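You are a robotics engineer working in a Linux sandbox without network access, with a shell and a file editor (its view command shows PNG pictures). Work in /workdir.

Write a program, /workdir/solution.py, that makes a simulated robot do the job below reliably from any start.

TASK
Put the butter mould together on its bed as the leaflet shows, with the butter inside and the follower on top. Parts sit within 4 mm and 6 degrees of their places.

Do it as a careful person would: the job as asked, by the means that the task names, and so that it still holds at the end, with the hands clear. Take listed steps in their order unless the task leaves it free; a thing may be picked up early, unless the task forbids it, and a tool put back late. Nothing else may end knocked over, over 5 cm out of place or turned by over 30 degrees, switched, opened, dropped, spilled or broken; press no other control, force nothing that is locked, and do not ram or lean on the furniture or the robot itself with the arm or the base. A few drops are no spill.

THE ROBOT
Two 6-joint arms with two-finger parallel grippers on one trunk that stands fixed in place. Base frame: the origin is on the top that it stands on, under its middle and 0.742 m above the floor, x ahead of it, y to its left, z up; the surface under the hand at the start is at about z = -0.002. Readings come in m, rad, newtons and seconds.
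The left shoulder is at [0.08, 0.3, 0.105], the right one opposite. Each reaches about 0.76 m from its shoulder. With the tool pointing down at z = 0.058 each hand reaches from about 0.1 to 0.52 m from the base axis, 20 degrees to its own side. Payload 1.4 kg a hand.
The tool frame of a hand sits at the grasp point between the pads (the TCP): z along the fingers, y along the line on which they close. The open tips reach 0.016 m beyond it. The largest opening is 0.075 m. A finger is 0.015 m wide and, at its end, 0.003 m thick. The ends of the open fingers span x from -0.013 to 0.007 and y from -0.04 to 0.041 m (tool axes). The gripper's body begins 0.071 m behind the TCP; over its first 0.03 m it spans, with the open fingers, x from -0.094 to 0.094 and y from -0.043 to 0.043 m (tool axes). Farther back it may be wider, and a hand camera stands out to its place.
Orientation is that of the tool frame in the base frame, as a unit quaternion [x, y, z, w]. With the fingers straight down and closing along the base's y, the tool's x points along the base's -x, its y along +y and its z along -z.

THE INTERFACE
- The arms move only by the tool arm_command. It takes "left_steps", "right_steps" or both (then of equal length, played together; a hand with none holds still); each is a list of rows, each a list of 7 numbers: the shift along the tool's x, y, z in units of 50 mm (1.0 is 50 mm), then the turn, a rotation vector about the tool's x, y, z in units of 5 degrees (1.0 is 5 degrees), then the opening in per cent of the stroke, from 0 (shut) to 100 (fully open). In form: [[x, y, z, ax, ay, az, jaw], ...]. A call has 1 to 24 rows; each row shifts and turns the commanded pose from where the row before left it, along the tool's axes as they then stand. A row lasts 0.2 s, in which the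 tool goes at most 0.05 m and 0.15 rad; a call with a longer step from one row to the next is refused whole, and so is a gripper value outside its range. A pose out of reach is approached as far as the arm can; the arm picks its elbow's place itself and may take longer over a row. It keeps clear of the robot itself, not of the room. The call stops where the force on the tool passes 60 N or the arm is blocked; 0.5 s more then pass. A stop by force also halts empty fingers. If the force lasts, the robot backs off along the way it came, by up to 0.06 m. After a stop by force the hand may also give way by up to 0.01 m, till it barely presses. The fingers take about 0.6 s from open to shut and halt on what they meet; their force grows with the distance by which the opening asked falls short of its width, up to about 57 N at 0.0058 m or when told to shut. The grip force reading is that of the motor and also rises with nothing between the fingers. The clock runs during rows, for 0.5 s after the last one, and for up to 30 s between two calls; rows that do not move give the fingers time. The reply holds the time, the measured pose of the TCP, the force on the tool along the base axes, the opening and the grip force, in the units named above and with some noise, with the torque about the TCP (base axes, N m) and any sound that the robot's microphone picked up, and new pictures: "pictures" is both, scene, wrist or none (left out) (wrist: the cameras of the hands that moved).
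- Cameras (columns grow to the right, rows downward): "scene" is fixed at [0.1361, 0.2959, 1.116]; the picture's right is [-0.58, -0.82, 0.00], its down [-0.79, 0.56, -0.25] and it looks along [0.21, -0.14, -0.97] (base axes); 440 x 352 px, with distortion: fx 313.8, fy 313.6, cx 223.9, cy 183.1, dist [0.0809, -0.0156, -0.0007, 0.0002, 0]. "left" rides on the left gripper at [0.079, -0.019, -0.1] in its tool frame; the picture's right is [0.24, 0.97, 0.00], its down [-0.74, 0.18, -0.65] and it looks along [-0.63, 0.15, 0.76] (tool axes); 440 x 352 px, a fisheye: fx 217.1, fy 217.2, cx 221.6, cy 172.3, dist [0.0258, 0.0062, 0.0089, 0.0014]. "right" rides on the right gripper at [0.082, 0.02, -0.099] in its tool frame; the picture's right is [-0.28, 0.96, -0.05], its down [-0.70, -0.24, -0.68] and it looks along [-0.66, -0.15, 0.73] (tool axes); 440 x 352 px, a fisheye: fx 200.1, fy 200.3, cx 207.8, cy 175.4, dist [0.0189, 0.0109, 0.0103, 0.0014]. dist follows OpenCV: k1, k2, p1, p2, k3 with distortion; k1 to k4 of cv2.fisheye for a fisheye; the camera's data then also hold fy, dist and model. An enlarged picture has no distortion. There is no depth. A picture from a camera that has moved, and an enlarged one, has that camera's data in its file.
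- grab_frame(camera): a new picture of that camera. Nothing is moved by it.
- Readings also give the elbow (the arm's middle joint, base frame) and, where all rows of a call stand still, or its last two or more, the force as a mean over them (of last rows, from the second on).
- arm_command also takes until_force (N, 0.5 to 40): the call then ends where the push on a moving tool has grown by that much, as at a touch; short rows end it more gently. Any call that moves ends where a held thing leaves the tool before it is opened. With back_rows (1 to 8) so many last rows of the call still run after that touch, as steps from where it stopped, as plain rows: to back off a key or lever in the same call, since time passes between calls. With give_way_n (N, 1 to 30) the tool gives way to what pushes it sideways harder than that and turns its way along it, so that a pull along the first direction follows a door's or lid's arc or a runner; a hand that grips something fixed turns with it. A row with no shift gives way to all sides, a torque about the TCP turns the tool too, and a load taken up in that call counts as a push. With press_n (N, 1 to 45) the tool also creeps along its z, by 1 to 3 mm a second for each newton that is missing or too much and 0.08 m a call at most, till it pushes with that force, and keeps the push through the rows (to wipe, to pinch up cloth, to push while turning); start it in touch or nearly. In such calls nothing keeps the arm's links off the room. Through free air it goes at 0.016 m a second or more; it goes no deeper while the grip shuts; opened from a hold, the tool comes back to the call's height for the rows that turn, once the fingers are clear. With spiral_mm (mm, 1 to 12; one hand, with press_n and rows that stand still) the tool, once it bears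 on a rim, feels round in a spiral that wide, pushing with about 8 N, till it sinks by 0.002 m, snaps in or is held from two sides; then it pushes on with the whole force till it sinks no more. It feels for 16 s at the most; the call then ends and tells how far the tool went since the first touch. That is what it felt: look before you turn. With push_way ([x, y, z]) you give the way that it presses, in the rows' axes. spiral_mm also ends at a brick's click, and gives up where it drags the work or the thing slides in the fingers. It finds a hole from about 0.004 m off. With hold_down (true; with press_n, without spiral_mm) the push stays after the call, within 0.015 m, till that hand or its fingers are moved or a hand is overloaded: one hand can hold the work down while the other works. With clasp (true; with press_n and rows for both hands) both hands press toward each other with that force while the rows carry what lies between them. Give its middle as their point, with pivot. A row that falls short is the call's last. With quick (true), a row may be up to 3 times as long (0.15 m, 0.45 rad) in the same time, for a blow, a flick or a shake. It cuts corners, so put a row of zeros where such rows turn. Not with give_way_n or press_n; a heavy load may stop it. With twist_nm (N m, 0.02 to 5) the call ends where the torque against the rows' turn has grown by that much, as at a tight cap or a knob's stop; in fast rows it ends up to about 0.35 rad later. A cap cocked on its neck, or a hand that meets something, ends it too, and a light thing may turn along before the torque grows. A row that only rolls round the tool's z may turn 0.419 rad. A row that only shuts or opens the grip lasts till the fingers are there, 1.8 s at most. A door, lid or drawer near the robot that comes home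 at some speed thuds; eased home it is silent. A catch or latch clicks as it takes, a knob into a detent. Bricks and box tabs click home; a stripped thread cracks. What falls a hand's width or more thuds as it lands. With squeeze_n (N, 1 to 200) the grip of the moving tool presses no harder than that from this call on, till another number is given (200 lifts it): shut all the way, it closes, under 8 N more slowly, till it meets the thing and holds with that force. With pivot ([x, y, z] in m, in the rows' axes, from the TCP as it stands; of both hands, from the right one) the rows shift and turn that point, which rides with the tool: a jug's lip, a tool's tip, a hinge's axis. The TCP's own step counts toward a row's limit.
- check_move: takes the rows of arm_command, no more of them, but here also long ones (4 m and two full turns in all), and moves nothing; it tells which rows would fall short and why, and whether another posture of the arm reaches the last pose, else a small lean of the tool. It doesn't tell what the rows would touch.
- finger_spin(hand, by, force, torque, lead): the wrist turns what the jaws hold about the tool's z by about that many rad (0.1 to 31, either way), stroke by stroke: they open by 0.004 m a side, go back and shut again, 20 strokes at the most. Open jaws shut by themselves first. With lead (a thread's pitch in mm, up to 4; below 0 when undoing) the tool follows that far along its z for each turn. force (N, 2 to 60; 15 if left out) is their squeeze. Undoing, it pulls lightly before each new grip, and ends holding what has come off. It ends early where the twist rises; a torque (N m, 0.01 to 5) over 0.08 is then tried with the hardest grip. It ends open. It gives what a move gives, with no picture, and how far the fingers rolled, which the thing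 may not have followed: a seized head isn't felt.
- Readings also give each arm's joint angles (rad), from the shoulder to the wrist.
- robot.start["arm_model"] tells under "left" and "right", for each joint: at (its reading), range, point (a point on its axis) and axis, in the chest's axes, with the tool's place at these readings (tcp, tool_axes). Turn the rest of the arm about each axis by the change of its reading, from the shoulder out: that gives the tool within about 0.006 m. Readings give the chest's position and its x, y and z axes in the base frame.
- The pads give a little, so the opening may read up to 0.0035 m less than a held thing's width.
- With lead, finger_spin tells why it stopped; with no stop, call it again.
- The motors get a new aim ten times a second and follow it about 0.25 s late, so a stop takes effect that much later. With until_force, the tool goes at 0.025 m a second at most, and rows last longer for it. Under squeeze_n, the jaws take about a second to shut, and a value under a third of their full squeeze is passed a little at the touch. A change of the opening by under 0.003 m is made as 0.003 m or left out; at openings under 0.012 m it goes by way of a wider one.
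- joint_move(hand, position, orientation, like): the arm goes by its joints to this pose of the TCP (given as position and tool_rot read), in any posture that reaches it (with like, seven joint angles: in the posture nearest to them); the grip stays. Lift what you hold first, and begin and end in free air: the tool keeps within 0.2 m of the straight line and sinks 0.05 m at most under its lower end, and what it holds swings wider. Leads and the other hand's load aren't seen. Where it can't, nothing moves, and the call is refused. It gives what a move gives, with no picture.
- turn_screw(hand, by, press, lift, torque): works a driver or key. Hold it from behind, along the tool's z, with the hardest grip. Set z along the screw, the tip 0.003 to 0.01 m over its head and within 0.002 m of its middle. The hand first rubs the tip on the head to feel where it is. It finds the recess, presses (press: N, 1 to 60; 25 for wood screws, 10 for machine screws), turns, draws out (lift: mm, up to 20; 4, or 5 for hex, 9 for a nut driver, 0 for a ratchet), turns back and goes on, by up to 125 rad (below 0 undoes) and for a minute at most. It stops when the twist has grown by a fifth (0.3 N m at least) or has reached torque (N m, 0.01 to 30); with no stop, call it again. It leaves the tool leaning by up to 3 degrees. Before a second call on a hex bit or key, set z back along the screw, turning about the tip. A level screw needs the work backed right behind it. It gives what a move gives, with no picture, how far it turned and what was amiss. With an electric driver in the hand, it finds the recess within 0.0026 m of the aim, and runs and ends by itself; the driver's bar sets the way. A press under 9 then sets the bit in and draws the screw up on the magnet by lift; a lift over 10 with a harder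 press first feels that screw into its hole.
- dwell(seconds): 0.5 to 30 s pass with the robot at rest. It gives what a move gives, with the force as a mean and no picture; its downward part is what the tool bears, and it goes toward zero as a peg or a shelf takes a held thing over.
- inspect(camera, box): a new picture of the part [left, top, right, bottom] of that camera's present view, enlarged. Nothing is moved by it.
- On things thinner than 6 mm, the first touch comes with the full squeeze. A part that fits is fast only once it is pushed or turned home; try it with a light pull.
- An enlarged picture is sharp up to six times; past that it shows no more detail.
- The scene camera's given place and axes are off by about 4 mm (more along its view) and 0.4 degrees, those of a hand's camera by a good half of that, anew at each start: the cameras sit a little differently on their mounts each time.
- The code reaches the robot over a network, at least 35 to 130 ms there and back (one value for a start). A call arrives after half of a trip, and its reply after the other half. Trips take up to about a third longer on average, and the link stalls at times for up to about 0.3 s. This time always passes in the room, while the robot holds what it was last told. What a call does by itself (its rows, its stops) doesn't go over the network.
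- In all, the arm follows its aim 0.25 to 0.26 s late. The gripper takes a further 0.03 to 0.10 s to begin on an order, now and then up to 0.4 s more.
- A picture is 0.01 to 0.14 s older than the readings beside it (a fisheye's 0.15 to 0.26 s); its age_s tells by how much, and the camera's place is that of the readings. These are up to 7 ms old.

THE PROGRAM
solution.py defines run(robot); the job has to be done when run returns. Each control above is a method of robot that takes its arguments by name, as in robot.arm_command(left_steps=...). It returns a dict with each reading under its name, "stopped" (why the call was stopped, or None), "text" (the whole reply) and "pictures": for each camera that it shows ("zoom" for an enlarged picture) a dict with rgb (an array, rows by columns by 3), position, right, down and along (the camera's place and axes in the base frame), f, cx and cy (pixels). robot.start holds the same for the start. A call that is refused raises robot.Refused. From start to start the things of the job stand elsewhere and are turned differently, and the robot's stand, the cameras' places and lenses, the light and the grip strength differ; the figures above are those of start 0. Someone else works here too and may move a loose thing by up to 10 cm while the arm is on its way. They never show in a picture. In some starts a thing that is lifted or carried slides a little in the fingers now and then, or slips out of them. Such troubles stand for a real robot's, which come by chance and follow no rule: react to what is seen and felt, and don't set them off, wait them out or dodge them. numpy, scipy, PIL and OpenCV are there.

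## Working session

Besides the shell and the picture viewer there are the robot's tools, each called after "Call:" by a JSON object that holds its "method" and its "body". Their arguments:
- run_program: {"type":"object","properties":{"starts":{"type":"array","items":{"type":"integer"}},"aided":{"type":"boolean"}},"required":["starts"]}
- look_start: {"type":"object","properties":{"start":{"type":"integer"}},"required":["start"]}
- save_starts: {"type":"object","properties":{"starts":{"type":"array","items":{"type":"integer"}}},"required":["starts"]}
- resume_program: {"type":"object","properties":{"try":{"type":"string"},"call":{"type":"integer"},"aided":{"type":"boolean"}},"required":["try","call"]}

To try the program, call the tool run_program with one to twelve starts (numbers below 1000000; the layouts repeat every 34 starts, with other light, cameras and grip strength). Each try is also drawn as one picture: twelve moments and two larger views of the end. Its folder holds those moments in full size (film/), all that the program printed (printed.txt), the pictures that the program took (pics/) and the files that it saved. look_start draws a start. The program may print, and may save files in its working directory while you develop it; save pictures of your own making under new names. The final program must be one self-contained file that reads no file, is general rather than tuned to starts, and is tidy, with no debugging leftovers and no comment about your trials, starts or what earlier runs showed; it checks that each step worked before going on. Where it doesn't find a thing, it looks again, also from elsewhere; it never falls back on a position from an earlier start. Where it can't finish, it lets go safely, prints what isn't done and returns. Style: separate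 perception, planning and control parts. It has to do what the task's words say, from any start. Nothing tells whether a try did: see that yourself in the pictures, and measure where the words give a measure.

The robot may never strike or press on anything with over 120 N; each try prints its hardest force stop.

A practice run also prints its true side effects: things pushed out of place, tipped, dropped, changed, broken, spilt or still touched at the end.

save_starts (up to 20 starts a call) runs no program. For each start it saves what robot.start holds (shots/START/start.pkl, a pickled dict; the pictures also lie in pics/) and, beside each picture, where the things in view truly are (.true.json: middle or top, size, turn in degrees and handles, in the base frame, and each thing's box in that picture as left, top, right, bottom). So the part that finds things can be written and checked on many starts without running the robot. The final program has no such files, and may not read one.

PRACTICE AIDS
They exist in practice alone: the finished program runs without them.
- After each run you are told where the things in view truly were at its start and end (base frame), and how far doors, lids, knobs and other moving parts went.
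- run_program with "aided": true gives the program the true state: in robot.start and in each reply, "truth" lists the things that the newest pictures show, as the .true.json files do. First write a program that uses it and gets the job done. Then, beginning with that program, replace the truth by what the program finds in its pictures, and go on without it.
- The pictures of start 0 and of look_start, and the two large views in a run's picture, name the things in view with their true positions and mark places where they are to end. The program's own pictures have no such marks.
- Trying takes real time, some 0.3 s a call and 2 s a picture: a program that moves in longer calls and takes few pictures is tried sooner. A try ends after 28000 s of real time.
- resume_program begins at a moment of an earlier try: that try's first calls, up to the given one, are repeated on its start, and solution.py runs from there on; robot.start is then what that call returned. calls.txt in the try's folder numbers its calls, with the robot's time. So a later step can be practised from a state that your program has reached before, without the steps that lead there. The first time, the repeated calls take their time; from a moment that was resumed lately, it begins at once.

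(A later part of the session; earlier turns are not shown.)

```bash
cd /workdir && sed -n 270,520p src/f_scene.py
```

```text
    def find_holder(self, pictures):
        holder = self.kit.body("holder")
        boards = [self.kit.body(kind, where, holder) for kind, where in self.kit.in_holder()]
        guesses = [(*guess, [picture]) for picture in pictures
                   for guess in self.top_view(picture, self.bed.centre, 0.55).guesses([holder] + boards, self.bodies, 8)]
        if self.weigh([holder] + boards, [guess[1:] for guess in guesses if guess[0] > 0.3], pictures):
            self.holder = holder
            for board in boards:
                board.attach(None)
                board.doubt = spread((2, 1.5, 1), (1, 0.5, 1))

    def find_leaflet(self, pictures):
        """Breeds places, headings and sizes of the card till it is white inside and not white around."""
        across, along = np.array([-40, -14, -5, 5, 14, 40, 110]), np.linspace(-0.9, 0.9, 7)
        spots = [(sign * (210 - d), 153 + 153 * t, d) for sign in (-1, 1) for d in across for t in along]
        spots += [(210 * t, 153 + sign * (153 - d), d) for sign in (-1, 1) for d in across for t in along]
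        x, up, inside = np.array(spots).T
        points = np.column_stack([x, np.where(up > 0, 0.5, 1) * up, 0.866 * np.maximum(up, 0)]) * MM
        maps = []
        for picture in pictures:
            small = picture.reduced(3)
            coarse = np.stack(np.meshgrid(*(np.arange(1.5, n, 4) for n in small.size)), -1)
            free = cast(small.robot + self.bodies, small.eye, small.rays(coarse.reshape(-1, 2)))[2] < 0
            free = cv2.resize(np.float32(free).reshape(coarse.shape[:2]), tuple(small.size)) * small.valid
            white = (tint(small.rgb) - picture.table) @ (1, -0.8, 0)
            white = np.tanh(4 * white / np.clip(np.percentile(white, 98), 0.25, 0.7) - 2)
            maps.append((small, np.float32(white * free)))

        def scores(trials):
            turned = np.einsum("nij,pj->npi", axis_turns(2, trials[:, 2]), points) * trials[:, 3, None, None]
            placed = turned + np.column_stack([trials[:, :2], np.full(len(trials), self.level)])[:, None]
            whites = sum(sample(white, small.project(placed)) for small, white in maps)
            return whites @ np.where(inside > 0, 1, -0.7) / len(points) - 3 * (trials[:, 3] - 1) ** 2

        random = np.random.default_rng(0)
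        middle = np.array([*self.bed.centre[:2], heading(self.bed.local), 1.0])
        trials = middle + random.uniform(-1, 1, (4000, 4)) * (0.75, 0.75, 0.7, 0.07)
        for width in np.geomspace(1.2, 0.05, 20):
            trials = trials[np.argsort(-scores(trials))[:30]]
            steps = random.normal(size=(450, 4)) * (0.04, 0.04, 0.15, 0.04) * width
            trials = np.vstack([trials, np.repeat(trials, 15, 0) + steps])
        x, y, angle, scale = trials[0]
        debug("found", "leaflet", scores(trials[:1]), scale)
        if scores(trials[:1])[0] > 0.15:
            self.bodies.append(leaflet(scale, shift(x, y, self.level) @ turn(z=angle)))

    def evidence(self, picture, group, doubt):
        """Fits a group to one picture and tells how much speaks for it there, or against it if below zero."""
        support, count = Fit([picture], group, self.bodies, {group[0]: doubt}).search().refine().support()
        colour, share, _ = colour_match(picture, group[0], self.bodies + group[1:])
        debug("ev", support, count, colour, share)
        return (support + colour - 0.8 - 2 * max(0.27 - support, 0)) * min(count / 60, 1) * share

    def weigh(self, group, guesses, pictures):
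        """Tries poses of group[0], on which the others ride, and adds them to the scene if one is borne out.

        Each guess comes with the pictures to which it is fitted first.
        """
        body, best, tried = group[0], (0.1, None, None), []
        tilt = dict(holder=1, pin=8).get(body.kind, 4)
        for guess, sources in guesses:
            body.local = guess
            doubt = level_doubt(body, (5, 5, tilt / 2), (tilt, tilt, 7))
            support, count = Fit(sources, group, self.bodies, {body: doubt}).search().refine().support()
            where, worth = body.local, 0
            if support < 0.15 or any(norm(twist_between(old, where) * (20, 20, 20, 1, 1, 1)) < 0.05 for old in tried):
                continue
            tried.append(where)
            for picture in pictures:
                worth += max(self.evidence(picture, group, doubt / len(sources)), -0.3)
                body.local = where
            strayed = [norm((old.centre - body.centre)[:2]) for old in self.lost if old.kind == body.kind]
            if strayed:      # it is likely to be near by, and perhaps on other things, where colour tells little
                worth += 6 * min(support - 0.29, 0.14) * min(count / 400, 1) - 0.6 * min(min(strayed) / 0.4, 1) ** 2
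            if body.kind == "follower" and lean(where) > 150 * DEG:      # its knob hardly shows against its plate
                worth /= 2
            debug("seek", body.kind, support, count, worth, body.centre / MM)
            if worth > 0.1 and worth + support > best[0]:
                best = worth + support, where, doubt
        if best[1] is None:
            return False
        debug("found", body.kind, best[0])
        body.local, body.doubt = best[1], best[2] / 2
        self.bodies += group
        return True

    def seek(self, kind, clues):
        """Looks all over for one thing, and most of all round the place where one like it was lost."""
        body, random = self.kit.body(kind), self.random
        before = [old for old in self.lost if old.kind == kind]
        cells = random.choice(self.cells.reshape(-1, 2), 100000, p=(self.region / self.region.sum()).ravel())
        places = np.vstack([old.centre[:2] + random.normal(size=(8000, 2)) * 0.055 for old in before[-1:]] + [cells])
        places += random.uniform(-0.005, 0.005, places.shape)
        relief, rests = Relief(self.marks() + self.cameras.stand[:3], self.level), self.kit.rests(kind, bool(before))
        for clue in clues:
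            clue.tune(body.shape, clue.lens.eye[2] - self.level - 0.05)
        found = dragnet(body.shape, rests[:1] * 2 + rests, clues, relief, places[bool(before) | (relief.under(places) < self.level + MM)], random)
        debug("net", kind, *["%.2f" % score + fmt(apply(where, body.shape.centre) / MM) for score, where in found[:4]])
        guesses = [where for score, where in found if score > max(0.5 * found[0][0], 0.25)]
        if before:
            known = [old.local for old in before] + [self.bed.local @ seat for seat in self.kit.seats().get(kind, [])]
            guesses += [where for where in known if all(norm(apply(where, body.shape.centre) - other.centre) > 0.01 for other in self.bodies)]
        pictures = [clue.picture for clue in clues]
        if self.weigh([body], [(guess, pictures) for guess in guesses], pictures) and before:
            self.lost.remove(min(before, key=lambda old: norm(old.centre - body.centre)))

    def lose(self, body):
        """Forgets where a thing is; it will be sought first round its last place."""
        debug("LOST", body.kind, body.world)
        self.bodies.remove(body)
        self.lost.append(body)
        self.interest += 5 * np.exp(-(norm(self.cells - body.centre[:2]) / 0.14) ** 2)

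    def blind_spots(self):
        """Points of the table on which something missing may lie, and weights that tell how likely that is."""
        points = np.pad(self.cells.reshape(-1, 2), ((0, 0), (0, 1)), constant_values=self.level + 0.008)
        weights = self.interest * (gaps_between(self.bodies + self.cameras.stand, points) > 0).reshape(self.bare.shape)
        weights = (weights ** 2 / (ndimage.uniform_filter(weights, 9) + 1e-9)).ravel()
        chosen, counts = np.unique(np.searchsorted(np.cumsum(weights), np.arange(0.5, 200) / 200 * weights.sum()), return_counts=True)
        return points[chosen], counts.astype(float)

    def note(self, view):
        """Keeps track of where the table has been seen, and how closely."""
        points, picture = np.pad(self.cells, ((0, 0), (0, 0), (0, 1)), constant_values=self.level + 0.008), view.picture
        bare, rays = view.bare(self.cells), points - view.eye
        hidden = cast(self.bodies + picture.robot, view.eye, rays.reshape(-1, 3))[0].reshape(bare.shape) > 1
        closeness = np.minimum(0.3 / norm(rays), 1) ** 2 * picture.shows(picture.project(points))
        self.interest *= 1 - np.maximum(0.7 * bare ** 3, np.where(hidden, 0.25, 0.8) * closeness)
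        self.bare = np.maximum(self.bare, bare)

    def missing(self):
        found = [body.kind for body in self.bodies]
        wanted = ("bed", "holder", "leaflet") + ("side", "side", "end", "end") * bool(self.holder) + self.LOOSE
        return [kind for i, kind in enumerate(wanted) if wanted[:i + 1].count(kind) > found.count(kind)]

    def survey(self, pictures):
        """Looks in the pictures for all that has not been found yet."""
        if not self.bed and not self.find_bed(pictures):
            return
        placed = [picture for picture in pictures if self.register(picture)]
        if not self.holder:
            self.find_holder(placed)
            placed = [picture for picture in pictures if picture in placed or self.register(picture)]
        placed = [picture for picture in pictures if picture in placed or np.trace(picture.frame.lineage()[-1].doubt) < 1e-3]
        views = [self.top_view(picture, self.bed.centre, 0.55) for picture in placed]
        if "leaflet" in self.missing() and placed:
            self.find_leaflet(placed)
        sought, falls = [kind for kind in self.missing() if kind in Kit.MASSES and placed], self.lost[-1:] * bool(placed)
        clues = [Clues(picture, self.bodies) for picture in placed if sought]
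        for kind in sought:
            self.seek(kind, clues)
        for fallen in falls:
            self.muster(fallen.centre, placed)
        for view in views:
            self.note(view)

    def muster(self, place, pictures):
        """Checks on the loose things round a place where something has fallen."""
        for mark in [mark for mark in self.marks() if norm((mark.centre - place)[:2]) < 0.25 < 2 * norm(mark.centre - self.bed.centre)]:
            fit = Fit(pictures, [mark], self.bodies, {mark: level_doubt(mark, 1.5, 1)}).refine()
            support, count = fit.support()
            fit.undo()
            debug("muster", mark.kind, support, count)
            if support < 0.27 and count > 150 and not self.follow(mark, pictures) and support < 0.14 and mark is not self.holder:
                self.lose(mark)

    def balance(self, picture):
        """Finds the table's tint in a picture."""
        pixels = np.stack(np.meshgrid(*(np.linspace(0, n, 30) for n in picture.size)), -1).reshape(-1, 2)
        pixels = pixels[picture.shows(pixels)]
        near = norm(picture.on_level(pixels, self.level) - self.bed.centre) < 0.55
        pixels = pixels[near & (cast(self.bodies + picture.robot, picture.eye, picture.rays(pixels))[2] < 0)]
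        picture.table = TopView.commonest(tint(sample(picture.smooth, pixels)))
        return picture

    def locate(self, body, limb, doubt, site=None):
        """Measures a thing, lying or held, against the hand and a site; False if it is not about there."""
        points = body.shape.corners + np.sign(body.shape.corners - body.shape.centre) * 6 * MM
        points = np.concatenate([apply(where, points) for where in (body.world, site) if where is not None])
        pictures = [self.balance(self.cameras.whole(limb.hand))] + self.cameras.close_ups(points)
        debug_save("look", (self, body, limb, doubt, pictures), self.kit)
        found = self.measure(body, limb, doubt, pictures)
        if found and body.kind == "side" and site is None:
            self.face(body, pictures)
        return found

    def measure(self, body, limb, doubt, pictures):
        stance, wide, held = limb.stance, pictures[0], body is limb.held
        stance.expect()
        marks = sorted([mark for mark in self.marks() if mark is not body],
                       key=lambda mark: norm(mark.centre - body.centre) - mark.shape.radius)
        marks = [mark for mark in marks if wide.shows(wide.project(apply(mark.world, mark.shape.corners))).any()][:7]
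        free = {picture.frame.lineage()[-1]: picture.frame.lineage()[-1].doubt + spread(0.3, 0.02) for picture in pictures}
        free.update({mark: mark.doubt for mark in marks if mark is not self.bed})
        free.update({stance: stance.doubt, body: doubt})
        fit = Fit(pictures, [body] + marks, self.bodies, free)
        if marks or not held:
            Fit([wide], marks + [body] * (not held), self.bodies, {stance: 2 * stance.doubt}).search().refine((2.0,))
        Fit(pictures, [body], self.bodies, {body: doubt}).search(800).search()
        fit.resume().refine((3.0, 2.0, 1.0))
        strays = [mark for mark in marks if mark is not self.bed and fit.support(mark)[0] < 0.24 and fit.support(mark)[1] > 50]
        debug("marks", *["%s:%.2f/%d" % (m.kind[:3], *fit.support(m)) for m in marks])
        if strays:
            fit.bodies = [other for other in fit.bodies if other not in strays]
            fit.refine((3.0, 1.0))
        support, count = fit.support(body)
        colour, share, tints = colour_match(wide, body, [other for other in self.bodies if other is not body])
        debug("look", body.kind, "held" * held, len(pictures), support, count, colour, share, "all", fit.support()[0], "body", md(twist_between(fit.first[fit.frames.index(body)], body.local)), "hand", md(twist_between(fit.first[fit.frames.index(stance)], stance.local)))
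        if count < 25 or support + 0.5 * share * min(colour - 0.2, 0) < 0.23:
            fit.undo()
            return False
        if support > 0.33 and share > 0.6:
            body.shape.hue.learn(tints)
        for frame, first in zip(fit.frames, fit.first):
            if frame is stance or frame is body.parent:
                self.trust(fit, frame)
            elif frame is body or frame in fit.bodies and fit.support(frame)[1] > 80:
                frame.doubt, frame.misses = fit.covariance(frame) + level_doubt(frame, 0.4, 0.2), 0
            else:
                frame.local = first
        for mark in strays:
            self.follow(mark, pictures)
        return True

    def follow(self, mark, pictures):
        """Finds a thing again that has shifted a little, or else counts it as missed."""
        doubt = level_doubt(mark, (8, 8, 1), (1, 1, 6)) + spread(0, (10 * (mark.kind in ("side", "end")), 0, 0))
        fit = Fit(pictures, [mark], self.bodies, {mark: doubt}).search(800).search().refine()
        support, count = fit.support()
        debug("follow", mark.kind, support, count, md(twist_between(fit.first[0], mark.local)))
        if support > 0.38 and count > 80:
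            mark.doubt, mark.misses = level_doubt(mark, 2, 1), 0
        else:
            fit.undo()
            mark.misses += 1
        return mark.misses == 0

    def face(self, side, pictures):
        """Settles which way round a long side is; only its housings and mortises tell."""
        first, options = side.local, []
        for flip in self.kit.flips("side"):
            side.local = first @ flip
            support, count = Fit(pictures, [side], self.bodies, {side: level_doubt(side, 1, 0.5)}).refine().support()
            if not options or support > 0.35:
                options.append(((support - 0.2) * count * (0.95 if options else 1), side.local if options else first))
        debug("face", [option[0] for option in options])
        side.local = max(options, key=lambda option: option[0])[1]
```

```bash
cd /workdir && cat src/i_control.py && sed -n 1,200p src/j_job.py
```

```text
# ======================================================================================
# Control
# ======================================================================================

class Arm:
    """Moves one arm. The soft joints stop short of their aim, so the aim is set ahead by a lead."""

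    ROW_UNITS = np.array([0.05] * 3 + [5 * DEG] * 3)
    MOST_LEAD = np.array([6 * MM, 6 * MM, 8 * MM] + [1.5 * DEG] * 3)
    STIFFNESS = np.array([80, 80, 80, 10, 10, 10])      # N m for a radian, of each joint
    FRICTION = np.array([0.2, 0.42, 0.33, 0.22, 0.25, 0.21]) * DEG      # how far short of its aim a joint stops

    def __init__(self, robot, limb, limbs):
        self.robot, self.limb, self.limbs = robot, limb, limbs
        self.aim, self.jaw = limb.stance.read, 100.0
        self.rebase()

    def braced(self, q):
        """The aims with which the joints bear the held part in these postures."""
        if not self.limb.held:
            return q
        heights = self.limb.kin.forward(q[..., None, :] + 1e-4 * np.eye(7, 6))[..., 2, :] @ self.limb.held.local[:, 3]
        return q + 9.81 * self.limb.load * (heights[..., :6] - heights[..., 6:]) / 1e-4 / self.STIFFNESS

    def rebase(self):
        """Counts from where the tool has come to rest."""
        self.target, self.lead = self.limb.stance.read, np.zeros(6)

    def aim_for(self, q, coming_from):
        """The aim with which the free arm comes to rest in a posture."""
        return self.limb.kin.forward(self.braced(q) + self.FRICTION * np.tanh((q - coming_from) / (0.15 * DEG)))

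    def settle(self, before):
        """Makes good the drift of the robot's own record of the aim, after a free move from the given aim."""
        self.rebase()
        likely = self.aim_for(*self.limb.kin.solve(np.array([self.target, self.target @ inverse(self.aim) @ before])))
        self.aim = blend(self.aim, likely, np.clip(size_of(twist_between(self.aim, likely)) / (5 * MM), 0.5, 1))

    def play(self, aims, **options):
        kin = self.limb.kin
        aims = [aim if aim is self.aim else kin.forward(np.clip(kin.solve(aim), kin.LOW, kin.HIGH)) for aim in aims]
        for first in range(0, len(aims), 24):
            some = np.array([self.aim, *aims[first:first + 24]])
            rows = [[*map(float, step), self.jaw] for step in twist_between(some[:-1], some[1:]).round(9) / self.ROW_UNITS]
            try:
                reply = self.robot.arm_command(**{self.limb.hand + "_steps": rows}, **options)
            except self.robot.Refused as refusal:
                self.rebase()
                raise Trouble(str(refusal))
            for limb in self.limbs.values():
                limb.update(reply)
            fault = reply["stopped"] or "out of reach" in reply["text"] and "a pose was out of reach"
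            self.aim = self.limb.reading(reply) if fault else some[-1]
            if fault:
                self.rebase()
                raise Trouble(fault)

    def sweep(self, postures, pace=1.0):
        """Runs through joint readings, with a soft start and end."""
        kin = self.limb.kin
        poses = kin.forward(np.clip(self.braced(postures), kin.LOW, kin.HIGH))
        poses[0] = self.aim
        steps = twist_between(poses[:-1], poses[1:])
        clock = np.append(0, np.cumsum(np.maximum(norm(steps[:, :3]) / 0.04, norm(steps[:, 3:]) / 0.14) + 1e-9)) / pace
        count = int(clock[-1]) + 3
        speeds = np.minimum(np.minimum(np.arange(count) + 1, count - np.arange(count)), 3)
        places = np.interp(np.cumsum(speeds) / speeds.sum() * clock[-1], clock, np.arange(len(poses))) - 1e-9
        aims = [blend(poses[int(at)], poses[int(at) + 1], at % 1) for at in places]
        self.play(aims + aims[-1:])
        debug("swept", self.limb.hand, len(aims), md(twist_between(self.aim, self.limb.stance.read)))
        self.settle(aims[-3])

    def visit(self, postures):
        """Goes straight from one joint reading to the next."""
        stops = [self.limb.kin.solve(self.limb.stance.read)] + postures
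        self.sweep(np.concatenate([np.linspace(a, b, 30) for a, b in zip(stops, stops[1:])]))

    def travel(self, path, pace=1.0):
        """Follows a planned path of true postures."""
        limb, kin = self.limb, self.limb.kin
        knots = np.linspace(0, len(path) - 1, 7).astype(int)
        offsets = kin.solve(np.array([limb.stance.read, *map(limb.reading_for, kin.forward(path[knots[1:]]))])) - path[knots]
        self.sweep(path + np.transpose([np.interp(np.arange(len(path)), knots, column) for column in offsets.T]), pace)

    def miss(self):
        """From the reading to the target, along and about the world's axes."""
        read = self.limb.stance.read
        return np.append(self.target[:3, 3] - read[:3, 3], rotvec(self.target @ inverse(read)))

    def steer(self, target, tries, within, speed=0.008):
        self.target = target
        for _ in range(tries):
            plain = self.aim_for(*self.limb.kin.solve(np.array([target, self.limb.stance.read])))
            aim = pose(turn(*self.lead[3:])[:3, :3] @ plain[:3, :3], plain[:3, 3] + self.lead[:3])
            step = twist_between(self.aim, aim)
            count = int(max(norm(step[:3]) / speed, norm(step[3:]) / speed / 8)) + 1
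            self.play([blend(self.aim, aim, (k + 1) / count) for k in range(count)] + [aim])
            miss = self.miss()
            self.lead = np.clip(self.lead + miss * np.clip(size_of(miss) / (3.5 * MM), 0.35, 1), -self.MOST_LEAD, self.MOST_LEAD)
            debug("steer", md(miss), md(self.lead))
            if size_of(miss) < within:
                break

    def glide(self, tool, within=np.inf):
        """Goes straight to a true pose through free air."""
        self.steer(self.limb.reading_for(tool), 5, within, 0.012)
        debug("glide", md(self.miss()), md(self.lead), REC.last[self.limb.hand + "_wrist_force"])
        if norm(self.miss()[:3]) > within + 7 * MM:
            raise Trouble("the %s hand is held up" % self.limb.hand)

    def ease(self, tool, stride=0.008):
        """Leads the tool to a true pose through light touches; False where something stops it."""
        start, goal = self.target, self.limb.reading_for(tool)
        way = goal[:3, 3] - start[:3, 3]
        count = int(norm(way) / stride) + 1
        for k in range(1, count + 1):
            self.steer(blend(start, goal, k / count), 3 if k == count else 1, 1.0 * MM, 0.005)
            debug("ease", k, count, md(self.miss()), md(self.lead), REC.last[self.limb.hand + "_wrist_force"])
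            if norm(self.miss()[:3]) > 5.5 * MM and not self.wiggle():
                return False
        return True

    def wiggle(self):
        """Rocks the tool while it goes on pushing; True if that has freed it."""
        way, aim = unit(self.miss()[:3]), self.aim
        rocks = []
        for k in range(14):
            size = np.sin(np.pi * (k + 1) / 14)
            aside, about = (np.sin(k * rate + np.arange(3) * 2.1) * size for rate in (1.1, 0.75))
            rocks.append(shift(*np.cross(way, aside) * 6 * MM) @ aim @ turn(*about * 1.5 * DEG))
        self.play(rocks)
        debug("wiggle", md(self.miss()), REC.last[self.limb.hand + "_wrist_force"])
        return norm(self.miss()[:3]) < 4 * MM

    def relax(self):
        """Takes the push off whatever the tool touches."""
        self.lead = np.zeros(6)
        self.steer(self.limb.stance.read, 1, np.inf)

    def open(self, width):
        jaw = float(np.clip(100 * width / WIDEST, 0, 100))
        if abs(jaw - self.jaw) > 1:
            self.jaw = jaw
            self.play([self.aim])

    def shut(self, squeeze):
        self.jaw = 0.0
        self.play([self.aim] * 3, squeeze_n=squeeze)
        self.await_fingers()

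    def await_fingers(self):
        for _ in range(8):
            before = self.limb.stance.opening
            self.play([self.aim])
            if before - self.limb.stance.opening < MM:
                break
        debug("shut", self.limb.stance.opening / MM, REC.last[self.limb.hand + "_finger_force"])


# ======================================================================================
# The job
# ======================================================================================

class Hands:
    """What the two arms do together: look at things, and take, place and push them."""

    OVERVIEW = dict(right=[(0.2, -0.1, 1.3, 1.45, 0, 0), (0.45, -0.2, 1.25, 1.4, -0.55, 1.5)],
                    left=[(0.5, -0.1, 1.3, 1.45, 0, 0), (1.2, -0.25, 1.6, 1.4, 0.6, -1.85)])
    MORE_VIEWS = [("left", (-0.35, -0.1, 1.4, 1.4, 0.7, -1.15)), ("left", (0.5, -0.1, 1.4, 1.4, 0.6, -1.5)),
                  ("right", (0.9, -0.1, 1.35, 1.4, -0.6, 1.3)), ("left", (0.0, -0.2, 1.3, 1.2, 0.0, 0.0))]

    def __init__(self, robot):
        self.limbs = {hand: Limb(hand, robot.start) for hand in HANDS}
        self.arms = {limb: Arm(robot, limb, self.limbs) for limb in self.limbs.values()}
        self.cameras = Cameras(robot, self.limbs)
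        self.scene = Scene(self.cameras)
        self.mould = Mould(self.scene)

    def other(self, limb):
        return next(other for other in self.arms if other is not limb)

    def room(self, limb):
        other = self.other(limb)
        return Room(self.scene, limb, limb.held, Room(self.scene, other).bulk([other.posture], other.stance.opening, other.cargo))

    def travel(self, limb, posture):
        debug("travel", limb.hand, posture)
        self.arms[limb].travel(self.room(limb).path(posture, limb.stance.opening, limb.cargo), 0.8 if limb.held else 1.0)

    # ---- looking ----

    def survey(self):
        """The first look round, from high postures that are safe before anything is known."""
        scene, cameras = self.scene, self.cameras
        for hand, postures in self.OVERVIEW.items():
            self.arms[self.limbs[hand]].visit(postures)
            cameras.measure_mount(hand)
        points = area(scene.WORK_MIDDLE, scene.WORK_RADIUS, scene.level)
        pictures = [cameras.mosaic(name, points) for name in cameras.lenses]
        for hand, posture in self.MORE_VIEWS:
            self.arms[self.limbs[hand]].visit([posture])
            pictures.append(cameras.mosaic(hand, points))
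            debug_save("survey", (scene, pictures), None)
            scene.survey(pictures)
            debug("survey", scene.missing(), scene.kit.scale)
            if scene.holder and scene.of_kind("leaflet"):
                break
            pictures = pictures[-2:] + [cameras.mosaic("scene", points)]

    def explore(self):
        """Looks for what is missing, closely, where the table has not been seen well."""
        points, weights = self.scene.blind_spots()
        free = [limb for limb in self.arms if not limb.held]
        for limb in sorted(free, key=lambda limb: norm(points - limb.kin.foot) @ weights):
            posture, quality = self.room(limb).lookout(points, weights, 0.27, other_eye=self.cameras.fixed.local[:3, 3], inertia=0)
            weights = weights * (1 - 0.8 * quality)
            with contextlib.suppress(*MISHAPS):
                self.post(limb, posture)
        around = np.concatenate([points + step for step in 0.04 * np.vstack([np.eye(3), -np.eye(3)[:2]])])
        pictures = [self.cameras.mosaic(name, around) for name in ["scene"] + [limb.hand for limb in free]]
        debug_save("survey", (self.scene, pictures), self.scene.kit)
        self.scene.survey(pictures)
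        debug("explored", self.scene.missing())

    def post(self, limb, posture):
        """Takes an empty hand to a posture from which it is to look."""
        if norm(posture - limb.posture) > 0.01:
            self.travel(limb, posture)
        self.arms[limb].open(WIDEST)

    def watch(self, leg, postures, points):
        """Sends the idle arm out of the way, to where its camera sees the points."""
        idle, stance = self.other(leg.limb), self.other(leg.limb).stance
        taken = Room(self.scene, leg.limb).bulk(postures + [leg.limb.posture], WIDEST)
        self.post(idle, self.room(idle).lookout(points, np.ones(len(points)), 0.33, taken, self.cameras.fixed.local[:3, 3])[0])
        if idle.stance is not stance:
            self.scene.register(self.cameras.whole(idle.hand))

    def locate(self, part, limb, site=None, shifts=4, turns=3):
        doubt = level_doubt(part, (shifts, shifts, shifts / 2), turns)
        if part is limb.held:
            into = carry(inverse(part.local) @ inverse(PAD))
            askew = np.arccos(np.abs(part.local[1, :3]).max()) / DEG * (part.kind not in ("pin", "follower"))
            doubt = into @ spread((shifts, 0.7, shifts), (1 + askew / 2, 2 * turns, 1.5 + askew / 4)) @ into.T
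        if not self.scene.locate(part, limb, doubt, site):
            raise Trouble("the %s is not where it was" % part.kind)

    def examine(self, parts):
        """Looks at some parts from the best places that the hands can take; gives those that were not seen."""
        points = np.concatenate([apply(part.world, part.shape.corners[::5]) for part in parts])
        points = points[points[:, 2] >= np.median(points[:, 2])] + 0.004 * UP
        limbs = sorted(self.arms, key=lambda limb: norm(points.mean(0) - limb.kin.foot))
        for limb in limbs:
            with contextlib.suppress(*MISHAPS):
                self.post(limb, self.room(limb).lookout(points, np.ones(len(points)), 0.24, None, self.cameras.fixed.local[:3, 3], 0)[0])
        return [part for part in parts if not any(self.scene.locate(part, limb, level_doubt(part, shifts, 0.7 * shifts))
                                                  for limb, shifts in zip(limbs, (2.5, 5)))]

    # ---- handling ----

    def fetch(self, leg):
        """Picks a part up; False if it lies so far from where it was thought to that a new plan is needed."""
        part, limb = leg.part, leg.limb
        self.watch(leg, leg.postures(leg.spot.track) + leg.postures(self.mould.way_out(part)), apply(leg.spot.track[1], dots(part.shape)))
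        if not self.grasp(leg):
            return False
        lift = self.mould.way_out(part)
        limb.take(part)
        self.arms[limb].glide(lift[0] @ inverse(lift[1]) @ limb.tool, 5 * MM)
        self.locate(part, limb)
        return True

    def grasp(self, leg):
        """Closes in on a part, looking on the way, and shuts the fingers on it; False if it has moved too far."""
        part, limb, arm = leg.part, leg.limb, self.arms[leg.limb]
        planned, room = part.world @ leg.grip, Room(self.scene, limb, part)
        openings = np.minimum(leg.width + 2 * np.array([0.011, 0.007, FINGER_GAP]), WIDEST)
        self.travel(limb, limb.kin.solve(planned @ shift(z=-APPROACH)))
        arm.open(max(limb.stance.opening, openings[0]))
        for back, shifts, turns, within in ((0.028, 4, 3, 2 * MM), (0, 2, 2, 1.2 * MM)):
            self.locate(part, limb, shifts=shifts, turns=turns)
            tool = part.world @ leg.grip
            if size_of(twist_between(planned, tool), 0.05) > 0.012 or room.margin(limb.kin.solve(tool @ shift(z=-back))) < 0:
                return False
            arm.open(max(openings, key=lambda opening: min(room.clearance(limb.kin.solve(tool)[None], opening)[0][0], 0.004)))
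            if not back and limb.stance.opening < leg.width + 2 * FINGER_GAP:
                arm.glide(tool @ shift(z=-0.02), 0.7 * MM)
            arm.glide(tool @ shift(z=-back), within)
        if norm(arm.miss()[:3]) > 2 * MM:
            arm.relax()
        if part.kind in ("side", "end") and 0.8 < abs(leg.grip[1, 1]) < 0.995 and lean(part.world) < 15 * DEG:
            self.square_up(leg)
        arm.shut(5 if part.kind == "butter" else 200)
        if not -11 * MM < limb.stance.opening - leg.width < 3 * MM or limb.stance.opening < 3 * MM:
            raise Trouble("the fingers missed the %s" % part.kind)
        return True

    def square_up(self, leg):
        """Leans a board over on its foot till it is square to fingers that have come at it askew."""
        arm, part, closing = self.arms[leg.limb], leg.part, leg.grip[:3, 1]
        leaning, tips = part.local @ turn(x=np.arctan(closing[2] / closing[1])), apply(leg.grip, (0, 0, 0.01))
        arm.open(leg.width + 2 * MM)
        arm.glide(shift(*(apply(leaning, tips) - apply(part.local, tips))) @ part.local @ leg.grip @ shift(z=0.006), 2 * MM)
        part.local = leaning

    def deliver(self, leg):
        """Leads the held part along its track and lets it go there, unless it has shifted so that a new plan is needed."""
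        part, limb, arm, track = leg.part, leg.limb, self.arms[leg.limb], leg.spot.track
        self.watch(leg, leg.postures(track), apply(track[1], dots(part.shape)))
        if self.mould.entered(part)[0] is None:
            self.travel(limb, limb.kin.solve(track[0] @ inverse(part.local)))
        for _ in range(2):
            self.locate(part, limb, track[-1])
            if size_of(twist_between(leg.grip, inverse(part.local)), 0.06) > 6 * MM:
                return None
            if leg.relay:
                return self.take_over(leg.relay)
            arm.glide(track[0] @ inverse(part.local), 2 * MM)
            arm.glide(track[1] @ inverse(part.local), 1.2 * MM)
            self.locate(part, limb, track[-1], 1.5, 1)
            arm.glide(track[1] @ inverse(part.local), 1.0 * MM)
            through = all(arm.ease(where @ inverse(part.local)) for where in track[2:])
            arm.relax()
            self.scene.locate(part, limb, level_doubt(part, 1.5, 1.5))
            away, angle = self.mould.offset(part, track[-1])
            debug("placed", part.kind, through, away / MM, angle / DEG)
            if norm(away) < (6 if len(track) == 3 else 4 if through else 2.5) * MM and angle < 6 * DEG:
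                return self.release(limb)
            arm.glide(shift(*(track[0] - track[-1])[:3, 3]) @ track[-1] @ inverse(part.local))
        raise Trouble("the %s does not go in" % part.kind)

    def take_over(self, leg):
        """Takes a part out of the other hand."""
        giver = self.other(leg.limb)
        if self.grasp(leg):
            giver.let_go()
            leg.limb.take(leg.part)
            self.withdraw(giver)
            self.locate(leg.part, leg.limb)

    def withdraw(self, limb):
        self.arms[limb].open(limb.stance.opening + 2 * FINGER_GAP + 2 * MM)
        self.arms[limb].glide(limb.tool @ shift(z=-APPROACH))

    def release(self, limb):
        part = limb.held
        limb.let_go()
        self.withdraw(limb)
        seat = self.mould.entered(part)[0]
        if seat is not None and part.kind != "bar":
            part.local = min(seat @ self.scene.kit.symmetries(part.kind), key=lambda where: norm(twist_between(where, part.local)))
        self.locate(part, limb, shifts=3, turns=2)
        debug("released", part.kind, [(self.mould.offset(part, seat)[0] / MM, self.mould.offset(part, seat)[1] / DEG) for seat in [seat] if seat is not None])

    def push(self, leg):
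        """Pushes a part along a track with shut fingers."""
        part, limb, arm, track = leg.part, leg.limb, self.arms[leg.limb], leg.spot.track
```

```bash
cd /workdir && sed -n 200,400p src/j_job.py; cat dev/ed.py lg.sh
```

```text
        part, limb, arm, track = leg.part, leg.limb, self.arms[leg.limb], leg.spot.track
        run_up = inverse(track[0]) @ part.local
        self.watch(leg, leg.postures(track) + leg.postures(track[:2]), apply(track[-1], dots(part.shape)))
        arm.shut(200)
        self.travel(limb, limb.kin.solve(track[0] @ leg.grip @ shift(z=-APPROACH)))
        self.locate(part, limb)
        if norm(twist_between(track[0] @ run_up, part.local)[:3]) > 6 * MM:
            return
        arm.glide(track[0] @ leg.grip, 1.5 * MM)
        all(arm.ease(where @ leg.grip) for where in track[2:])
        arm.relax()
        part.local = limb.tool @ inverse(leg.grip) @ blend(np.eye(4), run_up, -0.3)
        arm.glide(limb.tool @ inverse(leg.grip) @ inverse(run_up) @ leg.grip)
        arm.glide(limb.tool @ shift(z=-APPROACH))
        self.locate(part, limb)
        debug("pushed", md(twist_between(track[-1], part.local)))

    def back_off(self, limb):
        """Frees a hand from where a step broke off."""
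        arm, part = self.arms[limb], limb.held
        arm.relax()
        arm.await_fingers()
        if part and not limb.still_holds():
            limb.let_go()
            self.scene.lose(part)
        if limb.held:
            lift = self.mould.way_out(part)
            if gaps_between(self.room(limb).bodies, apply(limb.tool, limb.cargo)).min() < 0.01 or part.centre[2] < 0.05:
                arm.glide(lift[0] @ inverse(lift[1]) @ limb.tool)
            self.locate(part, limb, shifts=8, turns=10)
        elif self.room(limb).clearance(limb.posture[None], limb.stance.opening)[0][0] < 0.01:
            arm.open(limb.stance.opening + 2 * FINGER_GAP * (arm.jaw == 0))
            arm.glide(limb.tool @ shift(z=-APPROACH))


class Job:
    """Looks, plans and moves, one carry at a time, till every part has been seen in its seat."""

    MOST_STEPS, MOST_SETBACKS, MOST_LOOKS = 90, 8, 8

    def __init__(self, robot):
        self.hands = Hands(robot)
        self.scene, self.mould, self.planner = self.hands.scene, self.hands.mould, Planner(self.hands.scene)
        self.part, self.goals = None, []        # what is being handled, and where it is to go
        self.offers = 0                         # how often it has been taken there with the present grip
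        self.block_place = None                 # where the pin holder belongs, if it had to be moved
        self.looks, self.pushes, self.checked = 4, {}, False

    def run(self):
        try:
            self.hands.survey()
            for _ in range(self.MOST_STEPS) if self.scene.bed else ():
                if not self.attempt():
                    break
        except MISHAPS as trouble:
            print("Stopped: %s." % trouble)
        finally:
            self.finish()

    def attempt(self):
        """Does one step, or recovers from it; False when there is no more to do."""
        try:
            return self.step()
        except MISHAPS as trouble:
            debug("TROUBLE", trouble if isinstance(trouble, Trouble) else traceback.format_exc())
            self.planner.whim += 1
            self.recover()
            if self.planner.whim > self.MOST_SETBACKS:
                raise trouble
            return True

    def recover(self):
        for limb in self.hands.arms:
            limb.setbacks.append(limb.posture)
            with contextlib.suppress(*MISHAPS):
                self.hands.back_off(limb)
        if self.part in self.scene.bodies and not self.part.parent:
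            self.check_on(self.part)
        self.looks = 3 * bool(self.scene.lost)

    def check_on(self, body):
        if self.hands.examine([body]):
            self.scene.lose(body)
            self.looks = 3

    def step(self):
        if self.part and self.part.parent:
            return self.bring()
        self.part = None
        strays = [body for body in self.scene.bodies if body.misses > 1 and body.kind in Kit.MASSES]
        kind = next((kind for kind in self.mould.undone() if not self.past_mending(kind)), None)
        if strays and kind:
            self.check_on(strays[0])
        elif self.scene.missing() and (self.looks > 0 or kind and not self.waiting(kind)):
            if self.looks <= -self.MOST_LOOKS:
                return False
            self.looks -= 1
            self.hands.explore()
        elif kind:
            self.checked = False
            self.advance(kind)
        elif self.block_place is not None and self.scene.of_kind("block"):
            goals = [from_above(self.block_place)]
            if self.carry(self.planner.carry(self.scene.of_kind("block")[0], goals, True), goals):
                self.block_place = None
        elif not self.checked:
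            self.checked = True
            self.hands.examine([part for part in self.scene.bodies if part.kind != "butter" and self.mould.entered(part)[0] is not None])
        else:
            return False
        return True

    def waiting(self, kind):
        return [part for part in self.scene.of_kind(kind) if not self.mould.sits(part)]

    def past_mending(self, kind):
        """Tells whether parts are built in by later ones and have already been pushed in vain."""
        order = list(self.scene.kit.seats())
        later = [part for other in order[order.index(kind) + 1:] for part in self.scene.of_kind(other)]
        return any(map(self.mould.sits, later)) and all(self.pushes.get(part, 0) >= 2 for part in self.waiting(kind))

    def advance(self, kind):
        """Does one step toward filling the seats of one kind."""
        mould, planner = self.mould, self.planner
        parts = [part for part in self.waiting(kind) if mould.litters(part) and planner.whim < 3] or self.waiting(kind)
        for part in parts:
            seat, out = mould.entered(part)
            if seat is not None and self.pushes.get(part, 0) < 2 and (kind != "bar" or out < 37 * self.scene.kit.mm):
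                self.part, self.pushes[part] = part, self.pushes.get(part, 0) + 1
                leg = planner.push_home(part)
                if leg:
                    debug("PUSH", kind, out / MM, leg.limb.hand, leg.cost)
                    return self.hands.push(leg)
        leg = planner.cheapest([planner.carry(part, mould.ways_in(part)) for part in parts])
        cost = leg.cost if leg else np.inf
        for part in parts if cost > planner.DEAR else ():
            shove = planner.shove(part, cost)
            if shove:
                debug("SHOVE", kind, cost, shove.cost, shove.limb.hand, part.world, shove.spot.track[-1])
                self.part = part
                return self.hands.push(shove)
            clearing = planner.clearing(part, mould.ways_in(part), cost)
            if clearing:
                debug("CLEAR", kind, cost, clearing[0].part.kind)
                if clearing[0].part.kind == "block" and self.block_place is None:
                    self.block_place = clearing[0].part.local
                return self.carry(*clearing)
        self.part = parts[0]
        return self.carry(leg, leg and mould.ways_in(leg.part))

    def carry(self, leg, goals):
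        if not leg:
            raise Trouble("the hands cannot get at what comes next")
        debug("LEG", leg.part.kind, leg.limb.hand, leg.cost, leg.grip, leg.part.world, leg.spot.track[-1])
        self.part, self.goals, self.offers = leg.part, goals, 0
        return self.hands.fetch(leg) and self.bring()

    def bring(self):
        """Takes the held part toward its goals; where that keeps failing, it is set down for a new grip."""
        self.offers += 1
        leg = self.planner.carry(self.part, self.goals) if self.offers < 4 or self.mould.entered(self.part)[0] is not None else None
        leg = leg or self.set_down()
        debug("BRING", bool(leg.relay), leg.cost, leg.grip, leg.spot.track[-1])
        self.pushes.pop(self.part, None)
        self.hands.deliver(leg)
        if self.mould.entered(self.part)[0] is not None:
            self.planner.whim = 0
        return True

    def set_down(self):
        for rest in (self.scene.kit.rests(self.part.kind)[0], None):
            leg = self.planner.carry(self.part, self.planner.free_spots(self.part, rest=rest), True)
            if leg:
                return leg
        raise Trouble("there is no place to set the %s down" % self.part.kind)

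    def finish(self):
        """Leaves the hands empty and clear, and tells what is not done."""
        for limb in self.hands.arms if self.scene.bed else ():
            with contextlib.suppress(*MISHAPS):
                if limb.held:
                    self.hands.deliver(self.set_down())
                self.hands.back_off(limb)
        for limb in list(self.hands.arms) * 2 if self.scene.bed else ():
            with contextlib.suppress(*MISHAPS):
                self.hands.post(limb, np.array(self.hands.OVERVIEW[limb.hand][0]))
        undone = self.mould.undone() if self.scene.bed else list(self.scene.kit.seats())
        print("Not in place: %s." % ", ".join(undone) if undone else "The mould is put together.")
def sub(f,a,b,n=1):
    f='/workdir/src/'+f if not f.startswith('/') else f
    s=open(f).read();assert s.count(a)>=1,('missing',f,a[:60]);assert n!=1 or s.count(a)==1,('many',f,a[:60]);open(f,'w').write(s.replace(a,b))
def between(f,a,b,new):
    f='/workdir/src/'+f if not f.startswith('/') else f
    s=open(f).read();assert s.count(a)==1,(s.count(a),a);i=s.index(a);j=s.index(b,i+len(a)) if b else len(s);open(f,'w').write(s[:i]+new+s[j:])
#!/bin/bash
# lg.sh run_start : key events
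for r in "$@"; do echo "== $r"; grep -E "^[0-9]+ [0-9]+ (survey|explored|TROUBLE|LOST|STOPPED|SOUND|SHOVE|CLEAR|PUSH|FAIL|END|TIME${X:+|$X})" runs/${r%_*}_start${r#*_}/log.txt | cut -c1-${W:-170}; done
```

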